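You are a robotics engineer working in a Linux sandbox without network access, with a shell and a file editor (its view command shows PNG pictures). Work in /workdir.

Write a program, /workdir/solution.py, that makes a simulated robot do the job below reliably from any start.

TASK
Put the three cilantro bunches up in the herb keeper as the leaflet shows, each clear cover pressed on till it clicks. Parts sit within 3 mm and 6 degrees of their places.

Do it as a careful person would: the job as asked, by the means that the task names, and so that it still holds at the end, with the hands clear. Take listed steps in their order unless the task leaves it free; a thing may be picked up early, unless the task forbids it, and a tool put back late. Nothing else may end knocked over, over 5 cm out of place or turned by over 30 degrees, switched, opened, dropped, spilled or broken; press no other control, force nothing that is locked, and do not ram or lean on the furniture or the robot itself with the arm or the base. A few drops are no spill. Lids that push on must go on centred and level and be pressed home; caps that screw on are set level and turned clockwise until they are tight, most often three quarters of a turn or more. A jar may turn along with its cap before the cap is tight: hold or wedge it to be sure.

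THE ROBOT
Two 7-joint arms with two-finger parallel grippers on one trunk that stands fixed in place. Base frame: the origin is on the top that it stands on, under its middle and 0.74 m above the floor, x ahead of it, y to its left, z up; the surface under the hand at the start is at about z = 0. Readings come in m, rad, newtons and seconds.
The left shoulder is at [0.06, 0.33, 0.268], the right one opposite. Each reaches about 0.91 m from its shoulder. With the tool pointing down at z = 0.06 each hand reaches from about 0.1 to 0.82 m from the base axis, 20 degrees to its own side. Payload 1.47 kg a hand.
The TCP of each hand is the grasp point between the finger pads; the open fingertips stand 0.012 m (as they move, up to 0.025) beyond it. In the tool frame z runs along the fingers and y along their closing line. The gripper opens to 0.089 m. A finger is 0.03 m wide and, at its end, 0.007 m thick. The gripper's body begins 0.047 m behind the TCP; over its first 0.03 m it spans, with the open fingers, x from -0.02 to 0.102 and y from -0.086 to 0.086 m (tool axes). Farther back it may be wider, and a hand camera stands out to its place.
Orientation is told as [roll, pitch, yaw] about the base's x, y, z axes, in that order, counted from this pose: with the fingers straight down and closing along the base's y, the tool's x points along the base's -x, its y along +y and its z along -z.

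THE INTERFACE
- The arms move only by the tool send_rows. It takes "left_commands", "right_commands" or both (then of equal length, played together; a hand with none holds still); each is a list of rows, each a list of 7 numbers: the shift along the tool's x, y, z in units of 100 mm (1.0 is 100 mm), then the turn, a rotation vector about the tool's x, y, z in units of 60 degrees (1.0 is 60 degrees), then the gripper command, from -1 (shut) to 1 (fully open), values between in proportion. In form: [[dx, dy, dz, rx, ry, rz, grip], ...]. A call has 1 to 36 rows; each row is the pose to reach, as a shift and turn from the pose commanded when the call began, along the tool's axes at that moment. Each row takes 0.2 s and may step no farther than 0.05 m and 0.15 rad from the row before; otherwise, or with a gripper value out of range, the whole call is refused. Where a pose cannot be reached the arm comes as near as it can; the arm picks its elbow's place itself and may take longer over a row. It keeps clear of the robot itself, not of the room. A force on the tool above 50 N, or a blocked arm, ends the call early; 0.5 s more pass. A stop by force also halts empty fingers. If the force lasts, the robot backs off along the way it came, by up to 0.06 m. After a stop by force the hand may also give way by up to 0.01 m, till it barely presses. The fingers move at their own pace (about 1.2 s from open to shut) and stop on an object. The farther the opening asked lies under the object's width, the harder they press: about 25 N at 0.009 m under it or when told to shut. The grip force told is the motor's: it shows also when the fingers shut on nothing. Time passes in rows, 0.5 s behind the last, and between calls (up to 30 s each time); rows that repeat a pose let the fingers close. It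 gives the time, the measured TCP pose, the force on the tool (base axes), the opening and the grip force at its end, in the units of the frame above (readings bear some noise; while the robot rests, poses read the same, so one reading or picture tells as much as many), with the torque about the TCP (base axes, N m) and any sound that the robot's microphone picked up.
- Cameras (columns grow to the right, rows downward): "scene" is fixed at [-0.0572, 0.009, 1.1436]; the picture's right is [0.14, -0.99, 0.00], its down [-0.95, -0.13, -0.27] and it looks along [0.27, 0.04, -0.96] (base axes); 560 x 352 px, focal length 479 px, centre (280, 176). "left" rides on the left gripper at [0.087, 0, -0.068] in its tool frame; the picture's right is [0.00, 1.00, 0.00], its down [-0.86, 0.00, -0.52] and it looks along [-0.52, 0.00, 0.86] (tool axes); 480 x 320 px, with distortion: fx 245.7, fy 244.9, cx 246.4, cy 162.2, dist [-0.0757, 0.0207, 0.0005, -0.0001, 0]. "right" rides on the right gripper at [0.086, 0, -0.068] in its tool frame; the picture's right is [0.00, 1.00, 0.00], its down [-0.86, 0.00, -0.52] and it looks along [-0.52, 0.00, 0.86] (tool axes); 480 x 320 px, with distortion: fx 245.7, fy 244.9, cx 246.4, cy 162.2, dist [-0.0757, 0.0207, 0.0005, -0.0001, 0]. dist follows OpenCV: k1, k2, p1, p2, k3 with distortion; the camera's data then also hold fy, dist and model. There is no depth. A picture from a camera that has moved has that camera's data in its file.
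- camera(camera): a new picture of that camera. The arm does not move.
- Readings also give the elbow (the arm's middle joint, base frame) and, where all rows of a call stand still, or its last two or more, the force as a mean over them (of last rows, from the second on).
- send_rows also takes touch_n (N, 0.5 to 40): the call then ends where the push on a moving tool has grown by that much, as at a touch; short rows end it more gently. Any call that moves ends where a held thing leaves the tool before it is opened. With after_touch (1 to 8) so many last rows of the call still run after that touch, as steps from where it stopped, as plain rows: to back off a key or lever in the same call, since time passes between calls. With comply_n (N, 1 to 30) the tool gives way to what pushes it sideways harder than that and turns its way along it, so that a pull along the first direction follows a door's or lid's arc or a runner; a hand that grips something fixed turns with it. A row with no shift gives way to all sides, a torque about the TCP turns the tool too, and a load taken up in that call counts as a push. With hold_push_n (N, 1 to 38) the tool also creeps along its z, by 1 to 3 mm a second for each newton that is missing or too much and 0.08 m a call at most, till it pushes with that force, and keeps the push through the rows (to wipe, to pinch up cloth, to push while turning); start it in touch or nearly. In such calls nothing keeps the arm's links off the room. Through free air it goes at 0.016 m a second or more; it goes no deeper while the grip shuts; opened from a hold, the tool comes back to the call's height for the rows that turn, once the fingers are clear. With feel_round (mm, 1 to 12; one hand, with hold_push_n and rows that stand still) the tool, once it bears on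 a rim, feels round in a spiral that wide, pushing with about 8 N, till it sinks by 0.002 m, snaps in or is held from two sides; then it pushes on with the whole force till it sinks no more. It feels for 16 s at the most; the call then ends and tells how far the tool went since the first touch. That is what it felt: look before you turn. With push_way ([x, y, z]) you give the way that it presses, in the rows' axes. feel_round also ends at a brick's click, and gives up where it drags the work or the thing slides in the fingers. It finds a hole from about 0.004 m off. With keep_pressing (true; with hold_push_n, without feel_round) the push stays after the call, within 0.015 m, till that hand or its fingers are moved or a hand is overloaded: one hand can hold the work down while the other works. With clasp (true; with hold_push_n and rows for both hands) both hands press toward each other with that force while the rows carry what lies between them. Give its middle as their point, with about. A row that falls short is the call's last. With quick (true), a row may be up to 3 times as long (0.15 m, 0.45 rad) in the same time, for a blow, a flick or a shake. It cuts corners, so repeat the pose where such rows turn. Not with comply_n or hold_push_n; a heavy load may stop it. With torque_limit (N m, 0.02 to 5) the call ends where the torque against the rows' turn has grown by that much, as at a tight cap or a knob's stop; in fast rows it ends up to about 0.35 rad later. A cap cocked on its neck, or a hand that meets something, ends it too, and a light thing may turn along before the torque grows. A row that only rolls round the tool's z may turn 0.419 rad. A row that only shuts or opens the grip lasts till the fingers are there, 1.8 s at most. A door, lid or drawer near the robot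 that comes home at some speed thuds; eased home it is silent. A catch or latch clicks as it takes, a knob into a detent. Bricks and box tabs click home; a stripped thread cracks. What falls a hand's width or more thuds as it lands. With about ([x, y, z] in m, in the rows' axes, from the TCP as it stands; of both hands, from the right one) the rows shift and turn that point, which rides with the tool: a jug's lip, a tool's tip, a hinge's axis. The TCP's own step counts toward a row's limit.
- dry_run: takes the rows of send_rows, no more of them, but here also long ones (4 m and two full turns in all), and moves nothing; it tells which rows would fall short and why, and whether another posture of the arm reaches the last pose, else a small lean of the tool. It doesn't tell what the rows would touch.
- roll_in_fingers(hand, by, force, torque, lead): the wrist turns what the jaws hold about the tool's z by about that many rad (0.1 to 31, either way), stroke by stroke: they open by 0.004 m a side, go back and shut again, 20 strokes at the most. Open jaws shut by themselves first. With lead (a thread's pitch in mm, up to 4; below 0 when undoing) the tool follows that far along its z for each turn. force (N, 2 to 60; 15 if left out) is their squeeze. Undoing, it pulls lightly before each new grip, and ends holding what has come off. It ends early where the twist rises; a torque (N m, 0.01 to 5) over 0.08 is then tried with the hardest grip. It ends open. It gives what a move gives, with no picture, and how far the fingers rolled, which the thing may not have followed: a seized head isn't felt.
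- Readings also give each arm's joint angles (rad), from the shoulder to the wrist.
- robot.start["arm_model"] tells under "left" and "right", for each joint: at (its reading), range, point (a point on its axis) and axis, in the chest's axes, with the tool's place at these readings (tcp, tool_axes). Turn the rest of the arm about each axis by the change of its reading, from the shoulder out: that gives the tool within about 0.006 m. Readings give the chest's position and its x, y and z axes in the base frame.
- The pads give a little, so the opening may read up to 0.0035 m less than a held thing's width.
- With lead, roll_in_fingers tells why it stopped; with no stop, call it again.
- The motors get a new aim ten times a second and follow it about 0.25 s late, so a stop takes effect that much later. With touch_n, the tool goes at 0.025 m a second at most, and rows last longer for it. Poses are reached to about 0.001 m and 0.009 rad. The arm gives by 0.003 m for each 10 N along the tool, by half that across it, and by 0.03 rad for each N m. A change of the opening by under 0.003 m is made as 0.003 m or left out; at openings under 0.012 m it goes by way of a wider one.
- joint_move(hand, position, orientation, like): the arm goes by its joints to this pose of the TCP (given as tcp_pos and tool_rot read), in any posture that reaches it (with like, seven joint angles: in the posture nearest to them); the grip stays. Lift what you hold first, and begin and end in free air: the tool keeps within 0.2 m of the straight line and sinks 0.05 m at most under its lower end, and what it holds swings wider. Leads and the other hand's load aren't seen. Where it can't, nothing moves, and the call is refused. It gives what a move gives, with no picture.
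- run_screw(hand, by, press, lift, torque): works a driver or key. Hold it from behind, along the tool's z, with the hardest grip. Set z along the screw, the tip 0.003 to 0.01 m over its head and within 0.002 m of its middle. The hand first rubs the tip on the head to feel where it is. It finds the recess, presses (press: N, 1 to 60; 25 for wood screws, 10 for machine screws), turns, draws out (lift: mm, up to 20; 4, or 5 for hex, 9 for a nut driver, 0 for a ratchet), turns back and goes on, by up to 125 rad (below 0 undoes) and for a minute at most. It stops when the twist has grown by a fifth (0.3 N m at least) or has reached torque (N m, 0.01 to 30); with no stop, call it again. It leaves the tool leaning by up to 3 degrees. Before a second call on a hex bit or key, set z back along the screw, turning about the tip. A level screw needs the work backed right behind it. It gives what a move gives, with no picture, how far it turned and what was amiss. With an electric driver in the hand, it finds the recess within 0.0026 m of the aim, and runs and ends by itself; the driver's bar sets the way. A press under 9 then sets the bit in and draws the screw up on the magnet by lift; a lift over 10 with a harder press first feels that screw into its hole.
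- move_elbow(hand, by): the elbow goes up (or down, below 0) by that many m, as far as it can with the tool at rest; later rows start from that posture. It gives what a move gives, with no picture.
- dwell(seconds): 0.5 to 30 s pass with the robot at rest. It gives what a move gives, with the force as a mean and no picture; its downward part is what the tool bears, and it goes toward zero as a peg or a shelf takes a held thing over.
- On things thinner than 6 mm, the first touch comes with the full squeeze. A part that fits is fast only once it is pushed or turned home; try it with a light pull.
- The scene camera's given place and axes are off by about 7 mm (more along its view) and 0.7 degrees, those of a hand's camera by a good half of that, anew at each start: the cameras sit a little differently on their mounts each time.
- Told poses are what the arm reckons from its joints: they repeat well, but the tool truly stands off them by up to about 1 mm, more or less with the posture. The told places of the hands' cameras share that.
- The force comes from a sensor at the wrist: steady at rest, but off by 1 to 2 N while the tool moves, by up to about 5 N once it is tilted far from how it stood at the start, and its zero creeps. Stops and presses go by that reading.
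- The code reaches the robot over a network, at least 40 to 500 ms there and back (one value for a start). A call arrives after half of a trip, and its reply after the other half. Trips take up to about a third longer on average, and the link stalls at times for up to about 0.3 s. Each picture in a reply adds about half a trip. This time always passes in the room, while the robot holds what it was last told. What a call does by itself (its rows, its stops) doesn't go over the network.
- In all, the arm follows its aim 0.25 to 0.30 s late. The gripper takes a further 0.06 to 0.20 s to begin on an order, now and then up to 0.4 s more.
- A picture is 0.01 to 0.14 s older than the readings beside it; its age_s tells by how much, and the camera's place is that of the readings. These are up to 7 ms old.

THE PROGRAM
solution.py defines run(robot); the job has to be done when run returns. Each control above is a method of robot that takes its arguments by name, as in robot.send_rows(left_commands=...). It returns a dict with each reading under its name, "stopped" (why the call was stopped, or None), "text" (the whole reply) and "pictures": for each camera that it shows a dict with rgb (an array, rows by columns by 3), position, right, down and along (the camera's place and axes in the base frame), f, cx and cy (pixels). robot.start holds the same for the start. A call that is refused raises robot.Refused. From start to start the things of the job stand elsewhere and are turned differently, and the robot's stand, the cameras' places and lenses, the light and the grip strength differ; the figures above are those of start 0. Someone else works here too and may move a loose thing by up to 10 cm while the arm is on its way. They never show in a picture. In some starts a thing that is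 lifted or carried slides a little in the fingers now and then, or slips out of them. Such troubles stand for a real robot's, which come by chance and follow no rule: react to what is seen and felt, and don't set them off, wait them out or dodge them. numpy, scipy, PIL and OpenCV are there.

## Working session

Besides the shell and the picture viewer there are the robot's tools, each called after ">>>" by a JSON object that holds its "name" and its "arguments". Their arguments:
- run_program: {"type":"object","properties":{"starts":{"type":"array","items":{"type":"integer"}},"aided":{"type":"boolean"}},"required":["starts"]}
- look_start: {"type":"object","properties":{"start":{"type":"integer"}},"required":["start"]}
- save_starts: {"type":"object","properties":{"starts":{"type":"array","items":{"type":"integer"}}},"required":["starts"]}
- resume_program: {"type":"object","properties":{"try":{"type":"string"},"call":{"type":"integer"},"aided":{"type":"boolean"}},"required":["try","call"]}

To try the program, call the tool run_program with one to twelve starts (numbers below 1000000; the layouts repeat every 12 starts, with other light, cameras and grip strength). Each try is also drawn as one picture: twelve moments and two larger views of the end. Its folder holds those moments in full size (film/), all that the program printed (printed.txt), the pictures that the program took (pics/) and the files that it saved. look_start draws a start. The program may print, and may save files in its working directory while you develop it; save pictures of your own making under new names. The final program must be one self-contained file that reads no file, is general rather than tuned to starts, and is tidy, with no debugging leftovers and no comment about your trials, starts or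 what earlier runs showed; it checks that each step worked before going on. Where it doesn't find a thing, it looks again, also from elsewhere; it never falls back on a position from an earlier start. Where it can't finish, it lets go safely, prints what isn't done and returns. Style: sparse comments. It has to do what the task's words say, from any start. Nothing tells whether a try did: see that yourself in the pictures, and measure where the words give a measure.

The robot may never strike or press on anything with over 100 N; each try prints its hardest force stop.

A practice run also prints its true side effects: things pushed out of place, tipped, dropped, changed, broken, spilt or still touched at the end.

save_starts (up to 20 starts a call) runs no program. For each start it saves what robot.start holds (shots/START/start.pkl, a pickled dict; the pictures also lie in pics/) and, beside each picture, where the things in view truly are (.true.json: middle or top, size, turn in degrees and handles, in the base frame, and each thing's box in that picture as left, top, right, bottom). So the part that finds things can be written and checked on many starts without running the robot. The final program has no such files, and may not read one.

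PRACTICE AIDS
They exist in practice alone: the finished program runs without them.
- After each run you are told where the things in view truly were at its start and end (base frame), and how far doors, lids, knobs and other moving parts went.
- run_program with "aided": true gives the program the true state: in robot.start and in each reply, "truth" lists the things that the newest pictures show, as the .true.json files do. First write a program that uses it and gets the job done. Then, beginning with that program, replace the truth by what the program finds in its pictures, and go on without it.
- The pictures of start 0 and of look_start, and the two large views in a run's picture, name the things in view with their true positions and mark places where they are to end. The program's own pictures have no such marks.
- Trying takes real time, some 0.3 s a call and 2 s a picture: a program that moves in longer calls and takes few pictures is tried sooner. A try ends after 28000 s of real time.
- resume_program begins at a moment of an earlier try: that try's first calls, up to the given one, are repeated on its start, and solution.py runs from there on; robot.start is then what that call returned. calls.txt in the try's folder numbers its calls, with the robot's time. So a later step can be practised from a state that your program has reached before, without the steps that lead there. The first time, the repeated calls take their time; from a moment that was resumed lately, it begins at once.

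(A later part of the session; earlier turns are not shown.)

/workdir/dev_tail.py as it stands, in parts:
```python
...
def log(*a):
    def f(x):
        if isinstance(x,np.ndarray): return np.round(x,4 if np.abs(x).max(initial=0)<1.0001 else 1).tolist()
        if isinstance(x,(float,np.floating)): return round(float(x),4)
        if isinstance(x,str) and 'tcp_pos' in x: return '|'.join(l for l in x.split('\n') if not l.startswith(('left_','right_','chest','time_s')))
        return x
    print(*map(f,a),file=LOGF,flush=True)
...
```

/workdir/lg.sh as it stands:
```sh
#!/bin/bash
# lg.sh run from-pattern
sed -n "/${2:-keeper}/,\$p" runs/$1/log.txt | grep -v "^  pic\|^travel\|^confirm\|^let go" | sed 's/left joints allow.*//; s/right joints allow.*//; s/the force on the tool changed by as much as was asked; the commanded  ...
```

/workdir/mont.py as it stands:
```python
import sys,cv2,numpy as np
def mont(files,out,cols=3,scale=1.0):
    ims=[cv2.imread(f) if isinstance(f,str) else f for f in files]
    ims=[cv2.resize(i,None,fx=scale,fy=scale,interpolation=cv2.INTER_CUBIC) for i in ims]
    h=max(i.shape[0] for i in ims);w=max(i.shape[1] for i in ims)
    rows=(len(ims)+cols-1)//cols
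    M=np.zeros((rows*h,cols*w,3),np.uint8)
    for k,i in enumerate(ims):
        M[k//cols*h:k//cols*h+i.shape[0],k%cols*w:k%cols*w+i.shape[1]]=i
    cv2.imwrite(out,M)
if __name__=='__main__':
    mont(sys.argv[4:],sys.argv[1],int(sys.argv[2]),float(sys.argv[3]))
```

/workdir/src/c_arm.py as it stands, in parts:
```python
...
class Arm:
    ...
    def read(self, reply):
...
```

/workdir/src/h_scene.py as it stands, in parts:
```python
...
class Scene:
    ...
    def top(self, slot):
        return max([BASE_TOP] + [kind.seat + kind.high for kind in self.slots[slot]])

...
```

View /workdir/v/a.png

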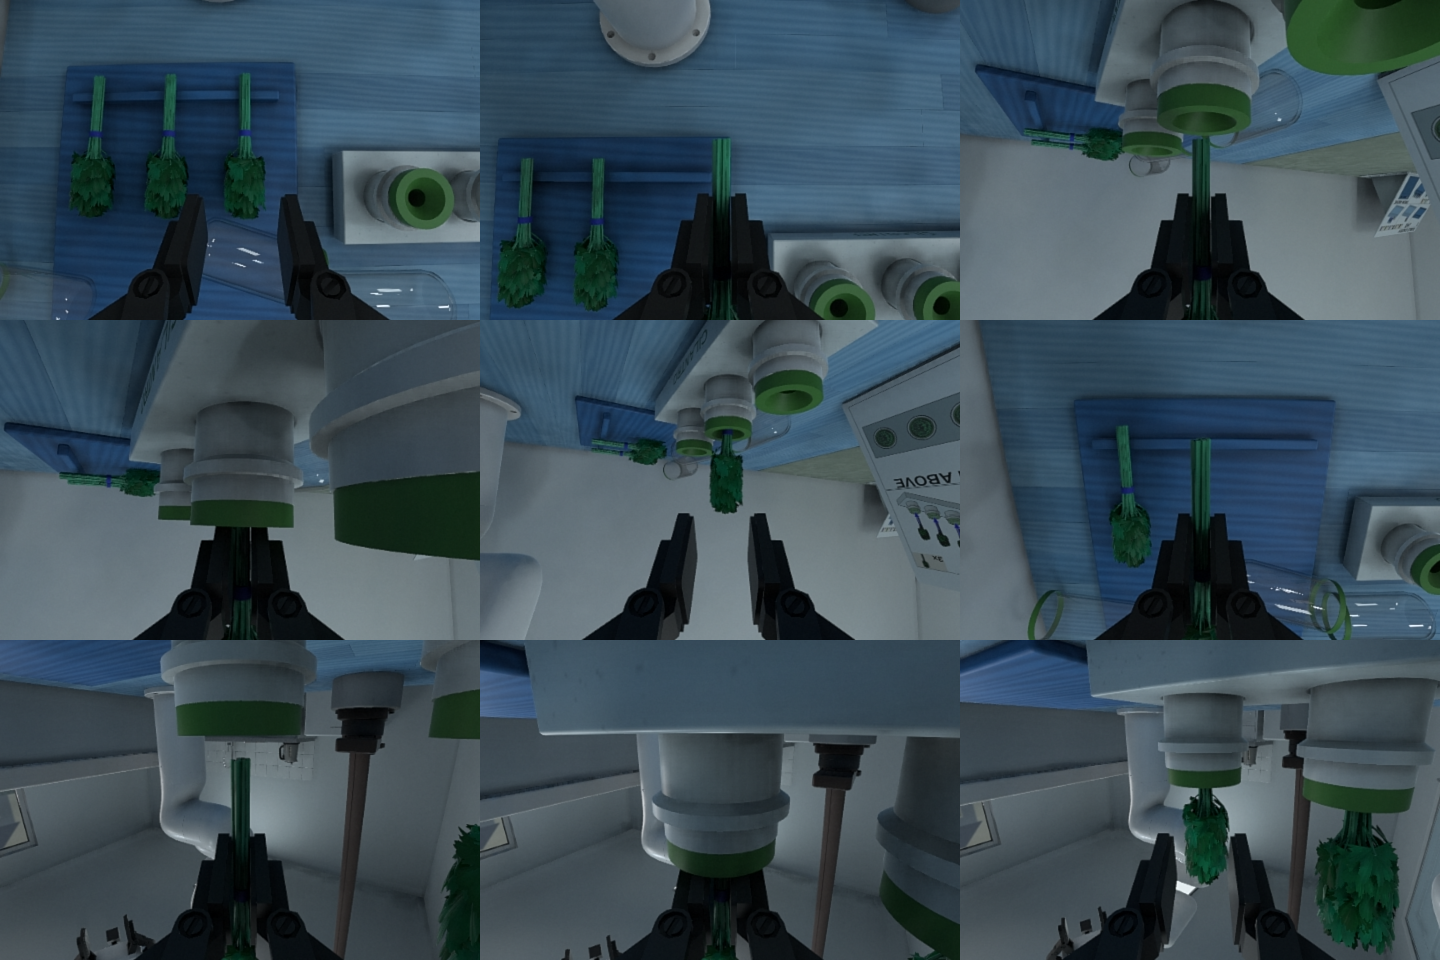

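```bash
cd /workdir; sed -i 's/else f for f in files/else np.ascontiguousarray(f[...,::-1]) for f in files/' mont.py; ls runs/002_start1 runs/003_start0 runs/003_start0/pics | head -60; cat src/e_keeper.py | sed -n 1,154p
```

```text
runs/002_start1:
pics

runs/003_start0:
calls.txt
film
film.png
pics
printed.txt
solution.py

runs/003_start0/pics:
000_left.json
000_left.png
000_right.json
000_right.png
000_scene.json
000_scene.png
002_left.json
002_left.png
004_left.json
004_left.png
007_left.json
007_left.png
010_left.json
010_left.png
013_left.json
013_left.png
015_left.json
015_left.png
019_right.json
019_right.png
021_right.json
021_right.png
024_right.json
024_right.png
026_right.json
026_right.png
027_scene.json
027_scene.png
# ---------------------------------------------------------------- the keeper base

BASE_HALF = np.array([0.045, 0.13, 0.016])
BASE_TOP = 0.032
SOCKET_STEP = 0.085
SOCKET_RADIUS = 0.025


class Keeper:
    """The base, given by x, y and yaw."""

    def __init__(self, pose):
        self.pose = np.array(pose, float)

    @property
    def centre(self):
        return np.r_[self.pose[:2], 0.0]

    def socket(self, slot):
        return self.centre + rot_z(self.pose[2]) @ Y * SOCKET_STEP * (1 - slot)

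    def box(self):
        return Box(self.centre + BASE_HALF[2] * Z, rot_z(self.pose[2]), BASE_HALF)

    def white(self, views):
        spots = np.array([(i, j, BASE_TOP) for i in (-0.035, 0.035) for j in np.linspace(-0.11, 0.11, 12)])
        spots = spots @ rot_z(self.pose[2]).T + self.centre
        colour = np.median(np.vstack([sample(v.raw, v.project(spots[v.sees(spots)])) for v in views]), 0)
        return colour / colour[1]


class KeeperFit:
    """Edges of the base and of the open fingers. Parameters: the base's pose, then the camera's seven errors."""

    def __init__(self, views, finger_views=(), slots=range(3)):
        self.views, self.finger_views = list(views), list(finger_views)
        corners = np.array([(1, 1), (-1, 1), (-1, -1), (1, -1), (1, 1)]) * (BASE_HALF[:2] - 0.0003)
        corners = np.c_[corners, np.full(5, BASE_TOP)]
        rim, around = circle(SOCKET_RADIUS, BASE_TOP, 36)
        self.base = joined([line(a, b, int(norm(b - a) / 0.006)) for a, b in zip(corners, corners[1:])]
                           + [(rim + (1 - slot) * SOCKET_STEP * Y, around) for slot in slots])
        half = joined([line((-.0149, .0449, .008), (-.0149, .0449, -.021), 12),
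                       line((-.013, .0449, .0105), (.013, .0449, .0105), 10),
                       line((.0147, .0455, .0105), (.0147, .0515, .0105), 4),
                       line((.0147, .0526, .009), (.0147, .0526, -.002), 5)])
        self.fingers = joined([half, (half[0] @ MIRROR, half[1] @ MIRROR)])

    def edges(self, x, channel):
        return [(view, *self.base) for view in self.views] + [(view, *self.fingers) for view in self.finger_views]

    def place(self, x, view, local):
        if len(x) > 3:
            view.set_lens(x[3:])
        if view in self.finger_views:
            return view.p + local @ view.R.T
        return local @ rot_z(x[2]).T + [x[0], x[1], 0]


def calibrate(keeper, lens, pictures):
    """Fits the base's pose and a hand camera's errors to pictures of the empty base."""
    views = [View(picture, lens).hide_fingers(FULL_OPENING) for picture in pictures]
    model = KeeperFit(views, [View(picture, lens) for picture in pictures])
    spread = np.array([.02, .02, .05, .004, .004, .008, .008, .008, .008, .012])
    x, met = fit_edges(model, np.r_[keeper.pose, np.zeros(7)], spread,
                       [("rgb", reach) for reach in (8, 7, 6, 5, 4, 3, 2, 1.5, 1.5)])
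    log("calibrate", x, met)
    if met < 0.55:
        raise Trouble("the keeper base was not seen clearly")
    keeper.pose = x[:3]
    for view in views:
        view.set_lens(x[3:])
    lens.fix, lens.white = x[3:], keeper.white(views)


def find_keeper(view, near, reach, yaws):
    """The place of the base in one view, and how well it matched."""
    step, half = 0.004, 39
    xs, ys = (near[k] + np.arange(-reach[k] - half * step, reach[k] + (half + 1) * step, step) for k in (0, 1))
    plan = plan_view(view, np.ascontiguousarray(view.rgb[..., 2]), xs, ys, BASE_TOP)[0]
    ticks = np.arange(-half, half + 1) * step
    cells = grid(ticks, ticks, [0.0]).reshape(len(ticks), len(ticks), 3)
    best = (None, 0.0)
    for yaw in yaws:
        local = np.abs(cells @ rot_z(yaw))
        outside = (local[..., :2] - BASE_HALF[:2]).max(-1)
        hole = np.hypot(local[..., 0], np.minimum(local[..., 1], np.abs(local[..., 1] - SOCKET_STEP))) < SOCKET_RADIUS
        model = cv2.GaussianBlur(np.float32((outside < 0) - 0.5 * hole), (0, 0), 0.8)
        match = cv2.matchTemplate(plan, model, cv2.TM_CCOEFF_NORMED, mask=np.float32(outside < 0.018))
        match = np.where(np.abs(match) <= 1, match, 0)
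        i, j = np.unravel_index(match.argmax(), match.shape)
        if match[i, j] > best[1]:
            best = (np.array([xs[i + half], ys[j + half], yaw]), float(match[i, j]))
    return best


# ---------------------------------------------------------------- the room

EASEL = np.array([0.098, 0.21, 0.265])  # half depth, half width, height
CUP_BOARD, HERB_BOARD = np.array([[0.105, 0.135, 0.01], [0.15, 0.13, 0.01]])
COUNTER_TOP = 0.16


class Sheet:
    """A flat quadrangle of known shape that stands on the table, found by a colour; its pose is x, y, yaw."""

    def __init__(self, views, corners, channel, y_range=(-0.55, 0.55)):
        self.views = views
        self.border = joined([line(a, b, 24) for a, b in zip(corners, np.roll(corners, -1, 0))])
        rim = self.border[0][::3][self.border[0][::3, 2] < 0.15]
        outward = 0.016 * unit(rim - corners.mean(0))
        inside, outside = rim - outward, np.maximum(rim + outward, [-1, -1, 0])
        yaws = np.radians(np.arange(-36, 37, 4))
        places, scores = probe(views, (0.15, y_range[0]), (0.8, y_range[1]), 0.01,
                               [[(channel, inside @ R.T, 1), (channel, outside @ R.T, -1)] for R in rot_z(yaws)])
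        k, i = np.unravel_index(scores.argmax(), scores.shape)
        self.pose, self.met = fit_edges(self, np.r_[places[i, :2], yaws[k]], np.array([.02, .02, .1]),
                                        [("rgb", reach) for reach in (10, 8, 6, 4, 3)])

    def edges(self, x, channel):
        return [(view, *self.border) for view in self.views]

    def place(self, x, view, local):
        return local @ rot_z(x[2]).T + [x[0], x[1], 0]


class Easel(Sheet):
    """The leaflet's stand: a ridge roof whose printed side faces the robot."""

    def __init__(self, views, margin):
        super().__init__(views, np.array([(-1, -1, 0), (-1, 1, 0), (0, 1, 1), (0, -1, 1)]) * EASEL, "pale")
        self.margin = margin

    def distance(self, points):
        local = np.abs((points - [*self.pose[:2], 0]) @ rot_z(self.pose[2]))
        slope = (local[..., 0] * EASEL[2] + (local[..., 2] - EASEL[2]) * EASEL[0]) / norm(EASEL[::2])
        return corner_distance(np.maximum(slope, local[..., 2] - EASEL[2]), local[..., 1] - EASEL[1]) - self.margin


def find_board(views, half, y_range):
    board = Sheet(views, np.array([(-1, -1, 1), (-1, 1, 1), (1, 1, 1), (1, -1, 1)]) * half, "ruddy", y_range)
    log("board", board.pose, board.met)
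    return Box([*board.pose[:2], 0], rot_z(board.pose[2]), half + [0.002, 0.002, 0])


def table_edge(views, outward):
    """The y at which the table's wood ends on one side."""
    xs, ys = np.arange(0.05, 0.7, 0.02), outward * np.arange(0.38, 0.75, 0.003)
    rise = 0
    for view in views:
        pale, shown = plan_view(view, view.pale, xs, ys, 0)
        rise += ((pale[:, 4:] - pale[:, :-4]) * shown[:, 4:] * shown[:, :-4]).sum(0)
    return ys[rise.argmax() + 2]
```

```bash
cd /workdir; python3 mont.py v/a.png 2 1.6 runs/003_start0/pics/00{2,4,7}_left.png runs/003_start0/pics/010_left.png
```

```text
(no output)
```

View /workdir/v/a.png

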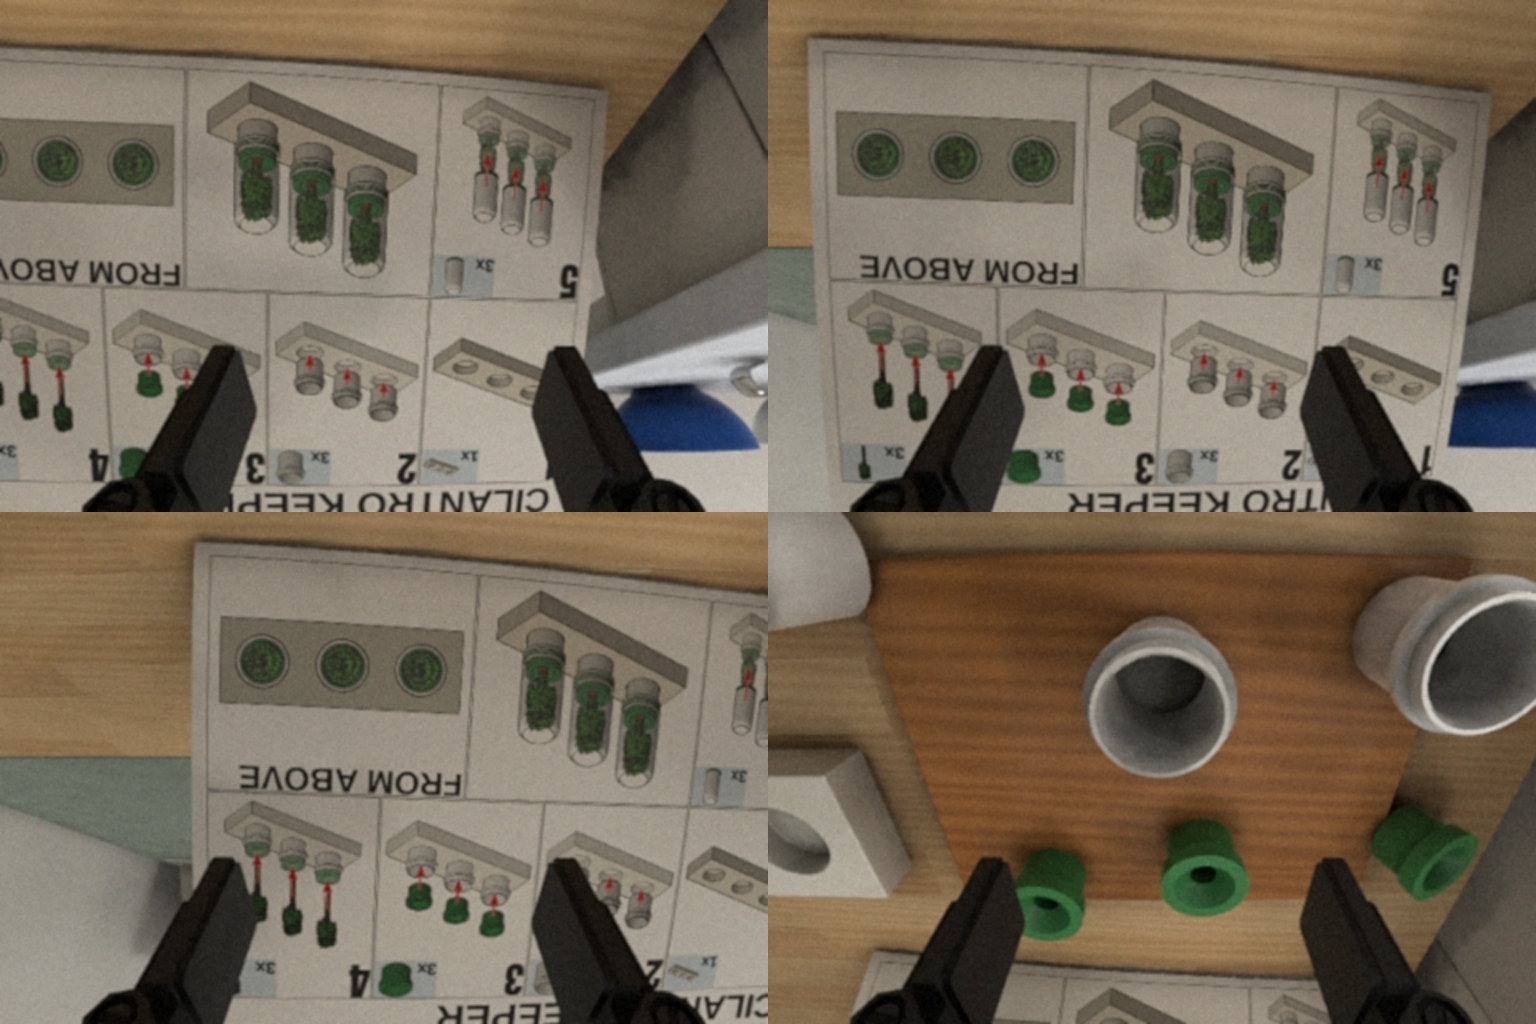

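```bash
cd /workdir; cat > solution.py <<'E'
import numpy as np
from scipy.spatial.transform import Rotation
DOWN = np.diag([-1.0, 1.0, -1.0])
def run(robot):
    R=Rotation.from_euler("xyz", robot.start["right_tool_rot"]).as_matrix() @ DOWN
    up=np.array([0,0,1.])@R
    def go(dz,o,n=1):
        r=robot.send_rows(right_commands=[[*map(float,up*dz*10*k/n),0,0,0,2*o/0.089-1] for k in range(1,n+1)])
        print(dz,o,r['right_opening'],r['right_grasp_force'],r['right_contact_force'],r['stopped'])
    go(0,0.018);go(0,0.0115)
    go(0.03,0.0115,3)
    r=robot.camera(camera='right');T=r['truth'];T=T['things'] if isinstance(T,dict) else T
    print([(t['centre'],t['tilt']) for t in T if 'bunch' in t['name']])
    go(-0.03,0.0115,3);go(0,0.03);go(0.08,0.03,3)
E
```

```text
(no output)
```

>>> {"name": "resume_program", "arguments": {"try": "008_start1", "call": 172, "aided": true}}

```text
start 1: the program ran to its end; ended at 308 s after 7 calls; force stops 0; side effects: none; picture: runs/009_start1/film.png
truly, at the start (base frame, m): keeper cup middle [0.236, 0.124, 0.039], turned -21.0 degrees; stem holder middle [0.325, 0.099, 0.028], turned 97.0 degrees; cilantro bunch middle [0.3, -0.298, 0.03], turned -90.0 degrees; keeper cup middle [0.26, 0.216, 0.039], turned -93.0 degrees; stem holder middle [0.396, 0.175, 0.028], turned -18.0 degrees; cilantro bunch middle [0.3, -0.373, 0.03], turned -90.0 degrees; keeper cup middle [0.217, 0.319, 0.039], turned 131.0 degrees; stem holder middle [0.414, 0.277, 0.028], turned -21.0 degrees; cilantro bunch middle [0.3, -0.448, 0.03], turned -90.0 degrees; clear cover middle [0.408, -0.287, 0.038], turned 163.0 degrees; clear cover middle [0.45, -0.164, 0.028], turned 89.0 degrees; clear cover middle [0.448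, -0.503, 0.037], turned 177.0 degrees; herb keeper base middle [0.35, -0.074, 0.016], turned -90.0 degrees; cup board middle [0.315, 0.213, 0.005], turned -93.0 degrees; herb keeper leaflet middle [0.603, 0.149, 0.133], turned -82.0 degrees; herb board middle [0.353, -0.373, 0.011], turned -90.0 degrees
truly, at the end (base frame, m): keeper cup middle [0.35, -0.075, 0.043], turned -20.0 degrees; stem holder middle [0.35, -0.075, 0.064], turned 98.0 degrees; cilantro bunch middle [0.3, -0.298, 0.029], turned -90.0 degrees; keeper cup middle [0.349, 0.011, 0.043], turned -93.0 degrees; stem holder middle [0.349, 0.011, 0.064], turned -16.0 degrees; cilantro bunch middle [0.3, -0.373, 0.03], turned -90.0 degrees; keeper cup middle [0.349, -0.16, 0.043], turned 131.0 degrees; stem holder middle [0.349, -0.16, 0.064], turned -20.0 degrees; cilantro bunch middle [0.3, -0.448, 0.03], turned -90.0 degrees; clear cover middle [0.408, -0.287, 0.038], turned 163.0 degrees; clear cover middle [0.45, -0.164, 0.028], turned 89.0 degrees; clear cover middle [0.448, -0.503, 0.037], turned 177.0 degrees; herb board middle [0.353, -0.373, 0.011], turned -90.0 degrees; herb keeper base middle [0.35, -0.074, 0.016], turned -90.0 degrees; cup board middle [0.315, 0.213, 0.005], turned -93.0 degrees
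0 0.018 0.0179 0.1 [-0.2, -0.3, 0.4] None
0 0.0115 0.0116 1.7 [-0.2, -0.2, 0.4] None
0.03 0.0115 0.0116 1.8 [-0.1, -0.3, 0.3] None
[([0.298, -0.298, 0.047], 107), ([0.3, -0.373, 0.03], 90), ([0.3, -0.448, 0.03], 90)]
-0.03 0.0115 0.0116 2.0 [-0.8, -0.2, 0.3] None
0 0.03 0.0296 0.1 [-0.7, -0.3, 0.5] None
0.08 0.03 0.0296 0.0 [-0.2, -0.4, 0.4] None
```

```bash
cd /workdir; cat > exp1.py <<'E'
import numpy as np
from scipy.spatial.transform import Rotation
DOWN = np.diag([-1.0, 1.0, -1.0])
def run(robot):
    R=Rotation.from_euler("xyz", robot.start["right_tool_rot"]).as_matrix() @ DOWN
    up=np.array([0,0,1.])@R
    def go(dz,o,n=1):
        r=robot.send_rows(right_commands=[[*map(float,up*dz*10*k/n),0,0,0,2*o/0.089-1] for k in range(1,n+1)])
        return r['right_opening'],r['right_grasp_force']
    for o in ASKS:
        go(0,0.018);a=go(0,o)
        b=go(0.03,o,3)
        r=robot.camera(camera='right');T=r['truth'];T=T['things'] if isinstance(T,dict) else T
        print(o,a,b,[(t['centre'],t['tilt']) for t in T if 'bunch' in t['name']][0])
        go(-0.03,o,3)
    go(0,0.03);go(0.08,0.03,3)
E
(cat exp1.py; echo "ASKS=(.011,.0105,.010,.009)") > solution.py
```

```text
(no output)
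```

>>> {"name": "resume_program", "arguments": {"try": "008_start1", "call": 172, "aided": true}}

```text
start 1: the program ran to its end; ended at 326 s after 22 calls; force stops 0; side effects: none; picture: runs/010_start1/film.png
truly, at the start (base frame, m): keeper cup middle [0.236, 0.124, 0.039], turned -21.0 degrees; stem holder middle [0.325, 0.099, 0.028], turned 97.0 degrees; cilantro bunch middle [0.3, -0.298, 0.03], turned -90.0 degrees; keeper cup middle [0.26, 0.216, 0.039], turned -93.0 degrees; stem holder middle [0.396, 0.175, 0.028], turned -18.0 degrees; cilantro bunch middle [0.3, -0.373, 0.03], turned -90.0 degrees; keeper cup middle [0.217, 0.319, 0.039], turned 131.0 degrees; stem holder middle [0.414, 0.277, 0.028], turned -21.0 degrees; cilantro bunch middle [0.3, -0.448, 0.03], turned -90.0 degrees; clear cover middle [0.408, -0.287, 0.038], turned 163.0 degrees; clear cover middle [0.45, -0.164, 0.028], turned 89.0 degrees; clear cover middle [0.448, -0.503, 0.037], turned 177.0 degrees; herb keeper base middle [0.35, -0.074, 0.016], turned -90.0 degrees; cup board middle [0.315, 0.213, 0.005], turned -93.0 degrees; herb keeper leaflet middle [0.603, 0.149, 0.133], turned -82.0 degrees; herb board middle [0.353, -0.373, 0.011], turned -90.0 degrees
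truly, at the end (base frame, m): keeper cup middle [0.35, -0.075, 0.043], turned -20.0 degrees; stem holder middle [0.35, -0.075, 0.064], turned 98.0 degrees; cilantro bunch middle [0.299, -0.298, 0.03], turned -90.0 degrees; keeper cup middle [0.349, 0.011, 0.043], turned -93.0 degrees; stem holder middle [0.349, 0.011, 0.064], turned -16.0 degrees; cilantro bunch middle [0.3, -0.373, 0.03], turned -90.0 degrees; keeper cup middle [0.349, -0.16, 0.043], turned 131.0 degrees; stem holder middle [0.349, -0.16, 0.064], turned -20.0 degrees; cilantro bunch middle [0.3, -0.448, 0.03], turned -90.0 degrees; clear cover middle [0.407, -0.287, 0.037], turned 163.0 degrees; clear cover middle [0.45, -0.164, 0.028], turned 89.0 degrees; clear cover middle [0.448, -0.503, 0.037], turned 177.0 degrees; herb board middle [0.353, -0.373, 0.011], turned -90.0 degrees; herb keeper base middle [0.35, -0.074, 0.016], turned -90.0 degrees; cup board middle [0.315, 0.213, 0.005], turned -93.0 degrees
0.011 (0.0116, 1.7) (0.0116, 1.8) ([0.298, -0.298, 0.047], 107)
0.0105 (0.0116, 2.3) (0.0116, 2.5) ([0.298, -0.298, 0.047], 107)
0.01 (0.0116, 4.6) (0.0116, 4.3) ([0.299, -0.298, 0.06], 90)
0.009 (0.0112, 7.0) (0.0112, 6.8) ([0.299, -0.298, 0.06], 90)
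```

```bash
cd /workdir; (cat exp1.py; echo "ASKS=(.008,.007)") > solution.py
```

```text
(no output)
```

>>> {"name": "resume_program", "arguments": {"try": "008_start1", "call": 172, "aided": true}}

```text
start 1: the program ran to its end; ended at 314 s after 12 calls; force stops 0; side effects: none; picture: runs/011_start1/film.png
truly, at the start (base frame, m): keeper cup middle [0.236, 0.124, 0.039], turned -21.0 degrees; stem holder middle [0.325, 0.099, 0.028], turned 97.0 degrees; cilantro bunch middle [0.3, -0.298, 0.03], turned -90.0 degrees; keeper cup middle [0.26, 0.216, 0.039], turned -93.0 degrees; stem holder middle [0.396, 0.175, 0.028], turned -18.0 degrees; cilantro bunch middle [0.3, -0.373, 0.03], turned -90.0 degrees; keeper cup middle [0.217, 0.319, 0.039], turned 131.0 degrees; stem holder middle [0.414, 0.277, 0.028], turned -21.0 degrees; cilantro bunch middle [0.3, -0.448, 0.03], turned -90.0 degrees; clear cover middle [0.408, -0.287, 0.038], turned 163.0 degrees; clear cover middle [0.45, -0.164, 0.028], turned 89.0 degrees; clear cover middle [0.448, -0.503, 0.037], turned 177.0 degrees; herb keeper base middle [0.35, -0.074, 0.016], turned -90.0 degrees; cup board middle [0.315, 0.213, 0.005], turned -93.0 degrees; herb keeper leaflet middle [0.603, 0.149, 0.133], turned -82.0 degrees; herb board middle [0.353, -0.373, 0.011], turned -90.0 degrees
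truly, at the end (base frame, m): keeper cup middle [0.35, -0.075, 0.043], turned -20.0 degrees; stem holder middle [0.35, -0.075, 0.064], turned 98.0 degrees; cilantro bunch middle [0.299, -0.298, 0.029], turned -90.0 degrees; keeper cup middle [0.349, 0.011, 0.043], turned -93.0 degrees; stem holder middle [0.349, 0.011, 0.064], turned -16.0 degrees; cilantro bunch middle [0.3, -0.373, 0.03], turned -90.0 degrees; keeper cup middle [0.349, -0.16, 0.043], turned 131.0 degrees; stem holder middle [0.349, -0.16, 0.064], turned -20.0 degrees; cilantro bunch middle [0.3, -0.448, 0.03], turned -90.0 degrees; clear cover middle [0.407, -0.287, 0.038], turned 163.0 degrees; clear cover middle [0.45, -0.164, 0.028], turned 89.0 degrees; clear cover middle [0.448, -0.503, 0.037], turned 177.0 degrees; herb board middle [0.353, -0.373, 0.011], turned -90.0 degrees; herb keeper base middle [0.35, -0.074, 0.016], turned -90.0 degrees; cup board middle [0.315, 0.213, 0.005], turned -93.0 degrees
0.008 (0.0112, 11.8) (0.0112, 11.7) ([0.3, -0.298, 0.06], 90)
0.007 (0.0112, 12.9) (0.0112, 13.1) ([0.299, -0.298, 0.06], 90)
```

```bash
cd /workdir; (cat exp1.py; echo "ASKS=(.003,)") > solution.py
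```

```text
(no output)
```

>>> {"name": "resume_program", "arguments": {"try": "008_start1", "call": 172, "aided": true}}

```text
start 1: the program ran to its end; ended at 309 s after 7 calls; force stops 0; side effects: keeper bunch0 broken; picture: runs/012_start1/film.png
truly, at the start (base frame, m): keeper cup middle [0.236, 0.124, 0.039], turned -21.0 degrees; stem holder middle [0.325, 0.099, 0.028], turned 97.0 degrees; cilantro bunch middle [0.3, -0.298, 0.03], turned -90.0 degrees; keeper cup middle [0.26, 0.216, 0.039], turned -93.0 degrees; stem holder middle [0.396, 0.175, 0.028], turned -18.0 degrees; cilantro bunch middle [0.3, -0.373, 0.03], turned -90.0 degrees; keeper cup middle [0.217, 0.319, 0.039], turned 131.0 degrees; stem holder middle [0.414, 0.277, 0.028], turned -21.0 degrees; cilantro bunch middle [0.3, -0.448, 0.03], turned -90.0 degrees; clear cover middle [0.408, -0.287, 0.038], turned 163.0 degrees; clear cover middle [0.45, -0.164, 0.028], turned 89.0 degrees; clear cover middle [0.448, -0.503, 0.037], turned 177.0 degrees; herb keeper base middle [0.35, -0.074, 0.016], turned -90.0 degrees; cup board middle [0.315, 0.213, 0.005], turned -93.0 degrees; herb keeper leaflet middle [0.603, 0.149, 0.133], turned -82.0 degrees; herb board middle [0.353, -0.373, 0.011], turned -90.0 degrees
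truly, at the end (base frame, m): keeper cup middle [0.35, -0.075, 0.043], turned -20.0 degrees; stem holder middle [0.35, -0.075, 0.064], turned 98.0 degrees; cilantro bunch middle [0.3, -0.298, 0.029], turned -90.0 degrees; keeper cup middle [0.349, 0.011, 0.043], turned -93.0 degrees; stem holder middle [0.349, 0.011, 0.064], turned -16.0 degrees; cilantro bunch middle [0.3, -0.373, 0.03], turned -90.0 degrees; keeper cup middle [0.349, -0.16, 0.043], turned 131.0 degrees; stem holder middle [0.349, -0.16, 0.064], turned -20.0 degrees; cilantro bunch middle [0.3, -0.448, 0.03], turned -90.0 degrees; clear cover middle [0.407, -0.287, 0.038], turned 163.0 degrees; clear cover middle [0.45, -0.164, 0.028], turned 89.0 degrees; clear cover middle [0.448, -0.503, 0.037], turned 177.0 degrees; herb board middle [0.353, -0.373, 0.011], turned -90.0 degrees; herb keeper base middle [0.35, -0.074, 0.016], turned -90.0 degrees; cup board middle [0.315, 0.213, 0.005], turned -93.0 degrees
0.003 (0.01, 19.7) (0.0096, 22.9) ([0.3, -0.298, 0.059], 90)
```

```bash
cd /workdir
grep -i "click\|sound\|thud" runs/008_start1/log.txt | cut -c1-300 | head; grep "^pushed" runs/008_start1/log.txt | cut -c1-600; sed -n 292,306p runs/008_start1/calls.txt
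```

```text
pushed [-0.2, 3.0, 20.5] [0.1, 0.5, 0.7] right joints allow a turn about the tool's z of: [2.269, -3.84]|the right tool went since the first touch: [-0.0009, 0.0035, -0.0095]|stopped in row 3 (right hand): it sank and bears again, or is held from two sides; the commanded pose is now the measured one
pushed [5.0, 1.7, 61.7] [-0.6, 0.3, 2.9] right joints allow a turn about the tool's z of: [1.047, -6.283]|the right tool went since the first touch: [0.0045, 0.0015, -0.0342]|stopped in row 3 (right hand): it sank and bears again, or is held from two sides; the commanded pose is now the measured one
pushed [-3.0, 0.9, 23.5] [-0.4, 0.0, 2.0] right joints allow a turn about the tool's z of: [3.84, -2.269]|the right tool went since the first touch: [-0.0024, 0.0, -0.0722]|stopped in row 3 (right hand): it sank and bears again, or is held from two sides; the commanded pose is now the measured one
pushed [1.8, -0.1, 21.0] [-2.2, 0.7, 7.7] right joints allow a turn about the tool's z of: [3.491, -3.491]|the right tool went since the first touch: [0.0018, -0.0002, -0.0002]
292 538.2 s joint_move
293 540.2 s joint_move
294 540.4 s camera
295 542.0 s send_rows
296 542.2 s camera
297 543.3 s send_rows
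298 548.1 s send_rows
299 548.3 s camera
300 565.7 s send_rows
301 567.5 s send_rows
302 569.8 s send_rows
303 570.1 s camera
304 573.3 s joint_move
```

```bash
cd /workdir; cat > solution.py <<'E'
import numpy as np
def run(robot):
    def tr():
        r=robot.camera(camera='right');T=r['truth'];T=T['things'] if isinstance(T,dict) else T
        print([(t['name'][-5:],t['centre'],t['tilt'],t['foot_top_z']) for t in T if t['name'] in('clear cover','cilantro bunch') and abs(t['centre'][1]+.159)<.02])
    r=robot.joint_move(hand='right',position=[.35,-.159,.25],orientation=[0,0,0])
    r=robot.send_rows(right_commands=[[0,0,0,0,0,0,-1]]);tr()
    r=robot.send_rows(right_commands=[[0,0,.05*k,0,0,0,-1] for k in range(1,16)],touch_n=3)
    print(r['right_tcp_pos'],r['right_contact_force'],list(r.keys()))
    for f in (6,10,15,20,25,30):
        r=robot.send_rows(right_commands=[[0,0,0,0,0,0,-1]]*10,hold_push_n=f)
        print(f,r['right_tcp_pos'],r['right_contact_force'],[l for l in r['text'].split('\n') if not l.startswith(('left','right','chest'))])
    r=robot.send_rows(right_commands=[[0,0,-.2*k,0,0,0,-1] for k in range(1,4)]);tr()
E
```

```text
(no output)
```

>>> {"name": "resume_program", "arguments": {"try": "008_start1", "call": 304, "aided": true}}

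```text
start 1: the program ran to its end; ended at 592 s after 12 calls; force stops 0; side effects: keeper bunch0 broken; keeper bunch1 broken; keeper bunch2 broken; keeper bunch2 is still touched; keeper holder1 does not stay where it was left; picture: runs/013_start1/film.png
truly, at the start (base frame, m): keeper cup middle [0.236, 0.124, 0.039], turned -21.0 degrees; stem holder middle [0.325, 0.099, 0.028], turned 97.0 degrees; cilantro bunch middle [0.3, -0.298, 0.03], turned -90.0 degrees; keeper cup middle [0.26, 0.216, 0.039], turned -93.0 degrees; stem holder middle [0.396, 0.175, 0.028], turned -18.0 degrees; cilantro bunch middle [0.3, -0.373, 0.03], turned -90.0 degrees; keeper cup middle [0.217, 0.319, 0.039], turned 131.0 degrees; stem holder middle [0.414, 0.277, 0.028], turned -21.0 degrees; cilantro bunch middle [0.3, -0.448, 0.03], turned -90.0 degrees; clear cover middle [0.408, -0.287, 0.038], turned 163.0 degrees; clear cover middle [0.45, -0.164, 0.028], turned 89.0 degrees; clear cover middle [0.448, -0.503, 0.037], turned 177.0 degrees; herb keeper base middle [0.35, -0.074, 0.016], turned -90.0 degrees; cup board middle [0.315, 0.213, 0.005], turned -93.0 degrees; herb keeper leaflet middle [0.603, 0.149, 0.133], turned -82.0 degrees; herb board middle [0.353, -0.373, 0.011], turned -90.0 degrees
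truly, at the end (base frame, m): keeper cup middle [0.446, -0.032, 0.026], turned 168.0 degrees; stem holder middle [0.44, -0.072, 0.027], turned 150.0 degrees; cilantro bunch middle [0.445, -0.1, 0.025], turned 8.0 degrees; keeper cup middle [0.352, 0.015, 0.047], turned -101.0 degrees; stem holder middle [0.354, 0.02, 0.071], turned -29.0 degrees; cilantro bunch middle [0.358, 0.029, 0.088], turned 88.0 degrees; keeper cup middle [0.351, -0.161, 0.046], turned 124.0 degrees; stem holder middle [0.352, -0.164, 0.066], turned -28.0 degrees; cilantro bunch middle [0.358, -0.171, 0.09], turned -31.0 degrees; clear cover middle [0.997, -0.131, 0.028], turned 30.0 degrees; clear cover middle [0.572, -0.161, 0.028], turned -179.0 degrees; clear cover middle [0.451, -0.129, 0.027], turned 14.0 degrees; herb keeper base middle [0.35, -0.074, 0.016], turned -90.0 degrees; herb board middle [0.353, -0.373, 0.011], turned -90.0 degrees; herb keeper leaflet middle [0.603, 0.149, 0.133], turned -82.0 degrees; cup board middle [0.315, 0.213, 0.005], turned -93.0 degrees
[('bunch', [0.352, -0.164, 0.089], 14, [0.013, 0.165]), ('cover', [0.461, -0.164, 0.028], 90, [-0.007, 0.063]), ('cover', [0.403, -0.146, 0.066], 84, [0.026, 0.105])]
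[0.3507, -0.1589, 0.1753] [-0.3, -0.1, 1.2] ['stopped', 'text', 'time_s', 'left_tcp_pos', 'left_tool_rot', 'left_contact_force', 'left_torque', 'left_opening', 'left_grasp_force', 'left_joint angles', 'left_elbow', 'right_tcp_pos', 'right_tool_rot', 'right_contact_force', 'right_torque', 'right_opening', 'right_grasp_force', 'right_joint angles', 'right_elbow', "right joints allow a turn about the tool's z of", 'chest position', 'chest axes', 'truth', 'pictures']
6 [0.3503, -0.1593, 0.16] [-0.5, -0.4, 1.0] ['time_s: 576.8']
10 [0.3497, -0.1593, 0.1278] [-0.6, 0.0, 0.8] ['time_s: 579.6']
15 [0.3519, -0.1552, 0.1125] [-4.6, 4.3, 15.4] ['time_s: 582.4']
20 [0.3525, -0.1535, 0.1117] [-6.4, 6.7, 21.3] ['time_s: 585.1']
25 [0.3529, -0.1523, 0.1113] [-7.2, 7.2, 25.0] ['time_s: 587.9']
30 [0.3529, -0.1517, 0.1107] [-9.5, 8.5, 28.4] ['time_s: 590.7']
[('bunch', [0.358, -0.171, 0.09], 18, [0.013, 0.166]), ('cover', [0.572, -0.161, 0.028], 90, [-0.01, 0.066])]
```

```bash
cd /workdir; python3 - <<'E'
s=open('solution.py').read()
s=s.replace("    r=robot.joint_move(hand='right',position=[.35,-.159,.25],orientation=[0,0,0])\n","""    from scipy.spatial.transform import Rotation
    R=Rotation.from_euler("xyz", robot.start["right_tool_rot"]).as_matrix() @ np.diag([-1.0, 1.0, -1.0])
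    d=(np.array([.35,-.159,.25])-robot.start['right_tcp_pos'])@R
    r=robot.send_rows(right_commands=[[*map(float,d*k),0,0,0,-1] for k in range(1,11)])
""").replace(",list(r.keys())","")
open('solution.py','w').write(s)
E
```

```text
(no output)
```

>>> {"name": "resume_program", "arguments": {"try": "008_start1", "call": 304, "aided": true}}

```text
start 1: the program ran to its end; ended at 591 s after 12 calls; force stops 0; side effects: keeper bunch0 broken; keeper bunch1 broken; keeper bunch2 broken; picture: runs/014_start1/film.png
truly, at the start (base frame, m): keeper cup middle [0.236, 0.124, 0.039], turned -21.0 degrees; stem holder middle [0.325, 0.099, 0.028], turned 97.0 degrees; cilantro bunch middle [0.3, -0.298, 0.03], turned -90.0 degrees; keeper cup middle [0.26, 0.216, 0.039], turned -93.0 degrees; stem holder middle [0.396, 0.175, 0.028], turned -18.0 degrees; cilantro bunch middle [0.3, -0.373, 0.03], turned -90.0 degrees; keeper cup middle [0.217, 0.319, 0.039], turned 131.0 degrees; stem holder middle [0.414, 0.277, 0.028], turned -21.0 degrees; cilantro bunch middle [0.3, -0.448, 0.03], turned -90.0 degrees; clear cover middle [0.408, -0.287, 0.038], turned 163.0 degrees; clear cover middle [0.45, -0.164, 0.028], turned 89.0 degrees; clear cover middle [0.448, -0.503, 0.037], turned 177.0 degrees; herb keeper base middle [0.35, -0.074, 0.016], turned -90.0 degrees; cup board middle [0.315, 0.213, 0.005], turned -93.0 degrees; herb keeper leaflet middle [0.603, 0.149, 0.133], turned -82.0 degrees; herb board middle [0.353, -0.373, 0.011], turned -90.0 degrees
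truly, at the end (base frame, m): keeper cup middle [0.365, -0.078, 0.056], turned 25.0 degrees; stem holder middle [0.377, -0.097, 0.059], turned 37.0 degrees; cilantro bunch middle [0.389, -0.119, 0.056], turned -139.0 degrees; keeper cup middle [0.352, 0.015, 0.047], turned -101.0 degrees; stem holder middle [0.354, 0.02, 0.071], turned -29.0 degrees; cilantro bunch middle [0.358, 0.029, 0.088], turned 88.0 degrees; keeper cup middle [0.351, -0.162, 0.047], turned 125.0 degrees; stem holder middle [0.352, -0.167, 0.067], turned -28.0 degrees; cilantro bunch middle [0.358, -0.175, 0.09], turned -31.0 degrees; clear cover middle [0.997, -0.131, 0.028], turned 30.0 degrees; clear cover middle [0.469, -0.164, 0.027], turned 1.0 degrees; clear cover middle [0.404, -0.149, 0.06], turned -153.0 degrees; herb keeper base middle [0.35, -0.074, 0.016], turned -90.0 degrees; herb board middle [0.353, -0.373, 0.011], turned -90.0 degrees; herb keeper leaflet middle [0.603, 0.149, 0.133], turned -82.0 degrees; cup board middle [0.315, 0.213, 0.005], turned -93.0 degrees
[('bunch', [0.352, -0.164, 0.089], 14, [0.013, 0.165]), ('cover', [0.461, -0.164, 0.028], 90, [-0.007, 0.063]), ('cover', [0.403, -0.146, 0.066], 84, [0.026, 0.105])]
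[0.3506, -0.1586, 0.1758] [-0.3, 0.2, 1.4]
6 [0.3501, -0.1592, 0.159] [-0.5, -0.1, 0.8] ['time_s: 575.0']
10 [0.35, -0.1584, 0.1245] [-0.3, 0.3, 0.7] ['time_s: 577.8']
15 [0.3523, -0.1552, 0.1129] [-4.4, 4.6, 14.3] ['time_s: 580.6']
20 [0.3529, -0.1533, 0.1121] [-5.0, 6.8, 19.2] ['time_s: 583.3']
25 [0.3531, -0.1528, 0.1115] [-6.9, 7.7, 24.6] ['time_s: 586.1']
30 [0.3536, -0.1516, 0.111] [-10.7, 8.9, 32.1] ['time_s: 588.9']
[('bunch', [0.358, -0.175, 0.09], 21, [0.013, 0.167]), ('cover', [0.469, -0.164, 0.027], 90, [-0.011, 0.066]), ('cover', [0.404, -0.149, 0.06], 91, [0.027, 0.092])]
```

View /workdir/runs/014_start1/film.png

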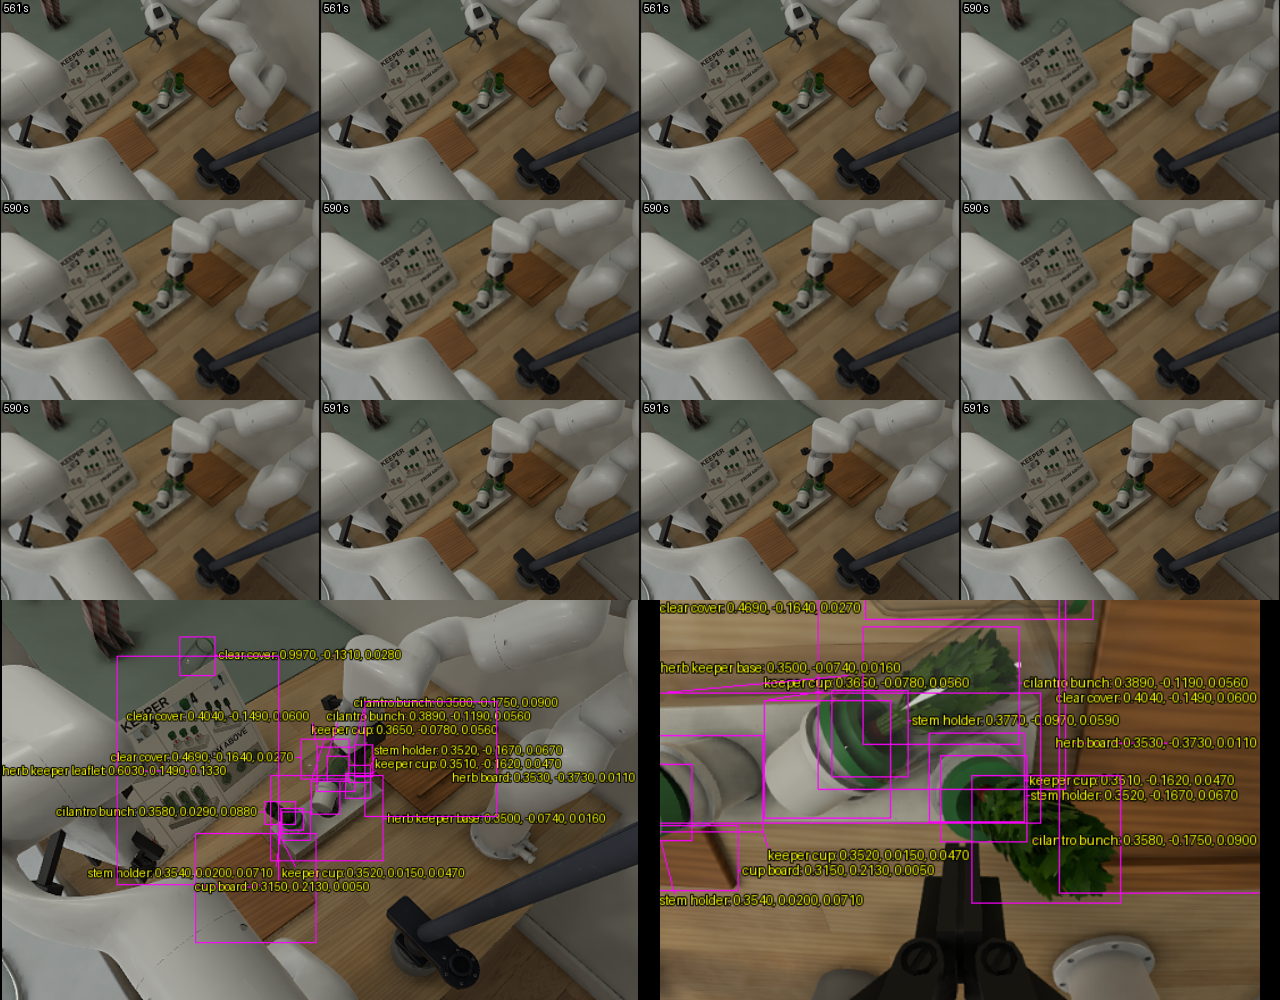

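```bash
cd /workdir; diff <(cut -d' ' -f1,2,4 runs/008_start1/calls.txt | head -304) <(cut -d' ' -f1,2,4 runs/014_start1/calls.txt | head -304) | head -20; head -3 runs/014_start1/calls.txt; wc -l runs/014_start1/calls.txt
```

```text
304c304
< 304 573.3 joint_move
---
> 304 564.1 joint_move
1 3.5 s joint_move
2 4.9 s joint_move
3 5.1 s camera
316 runs/014_start1/calls.txt
```

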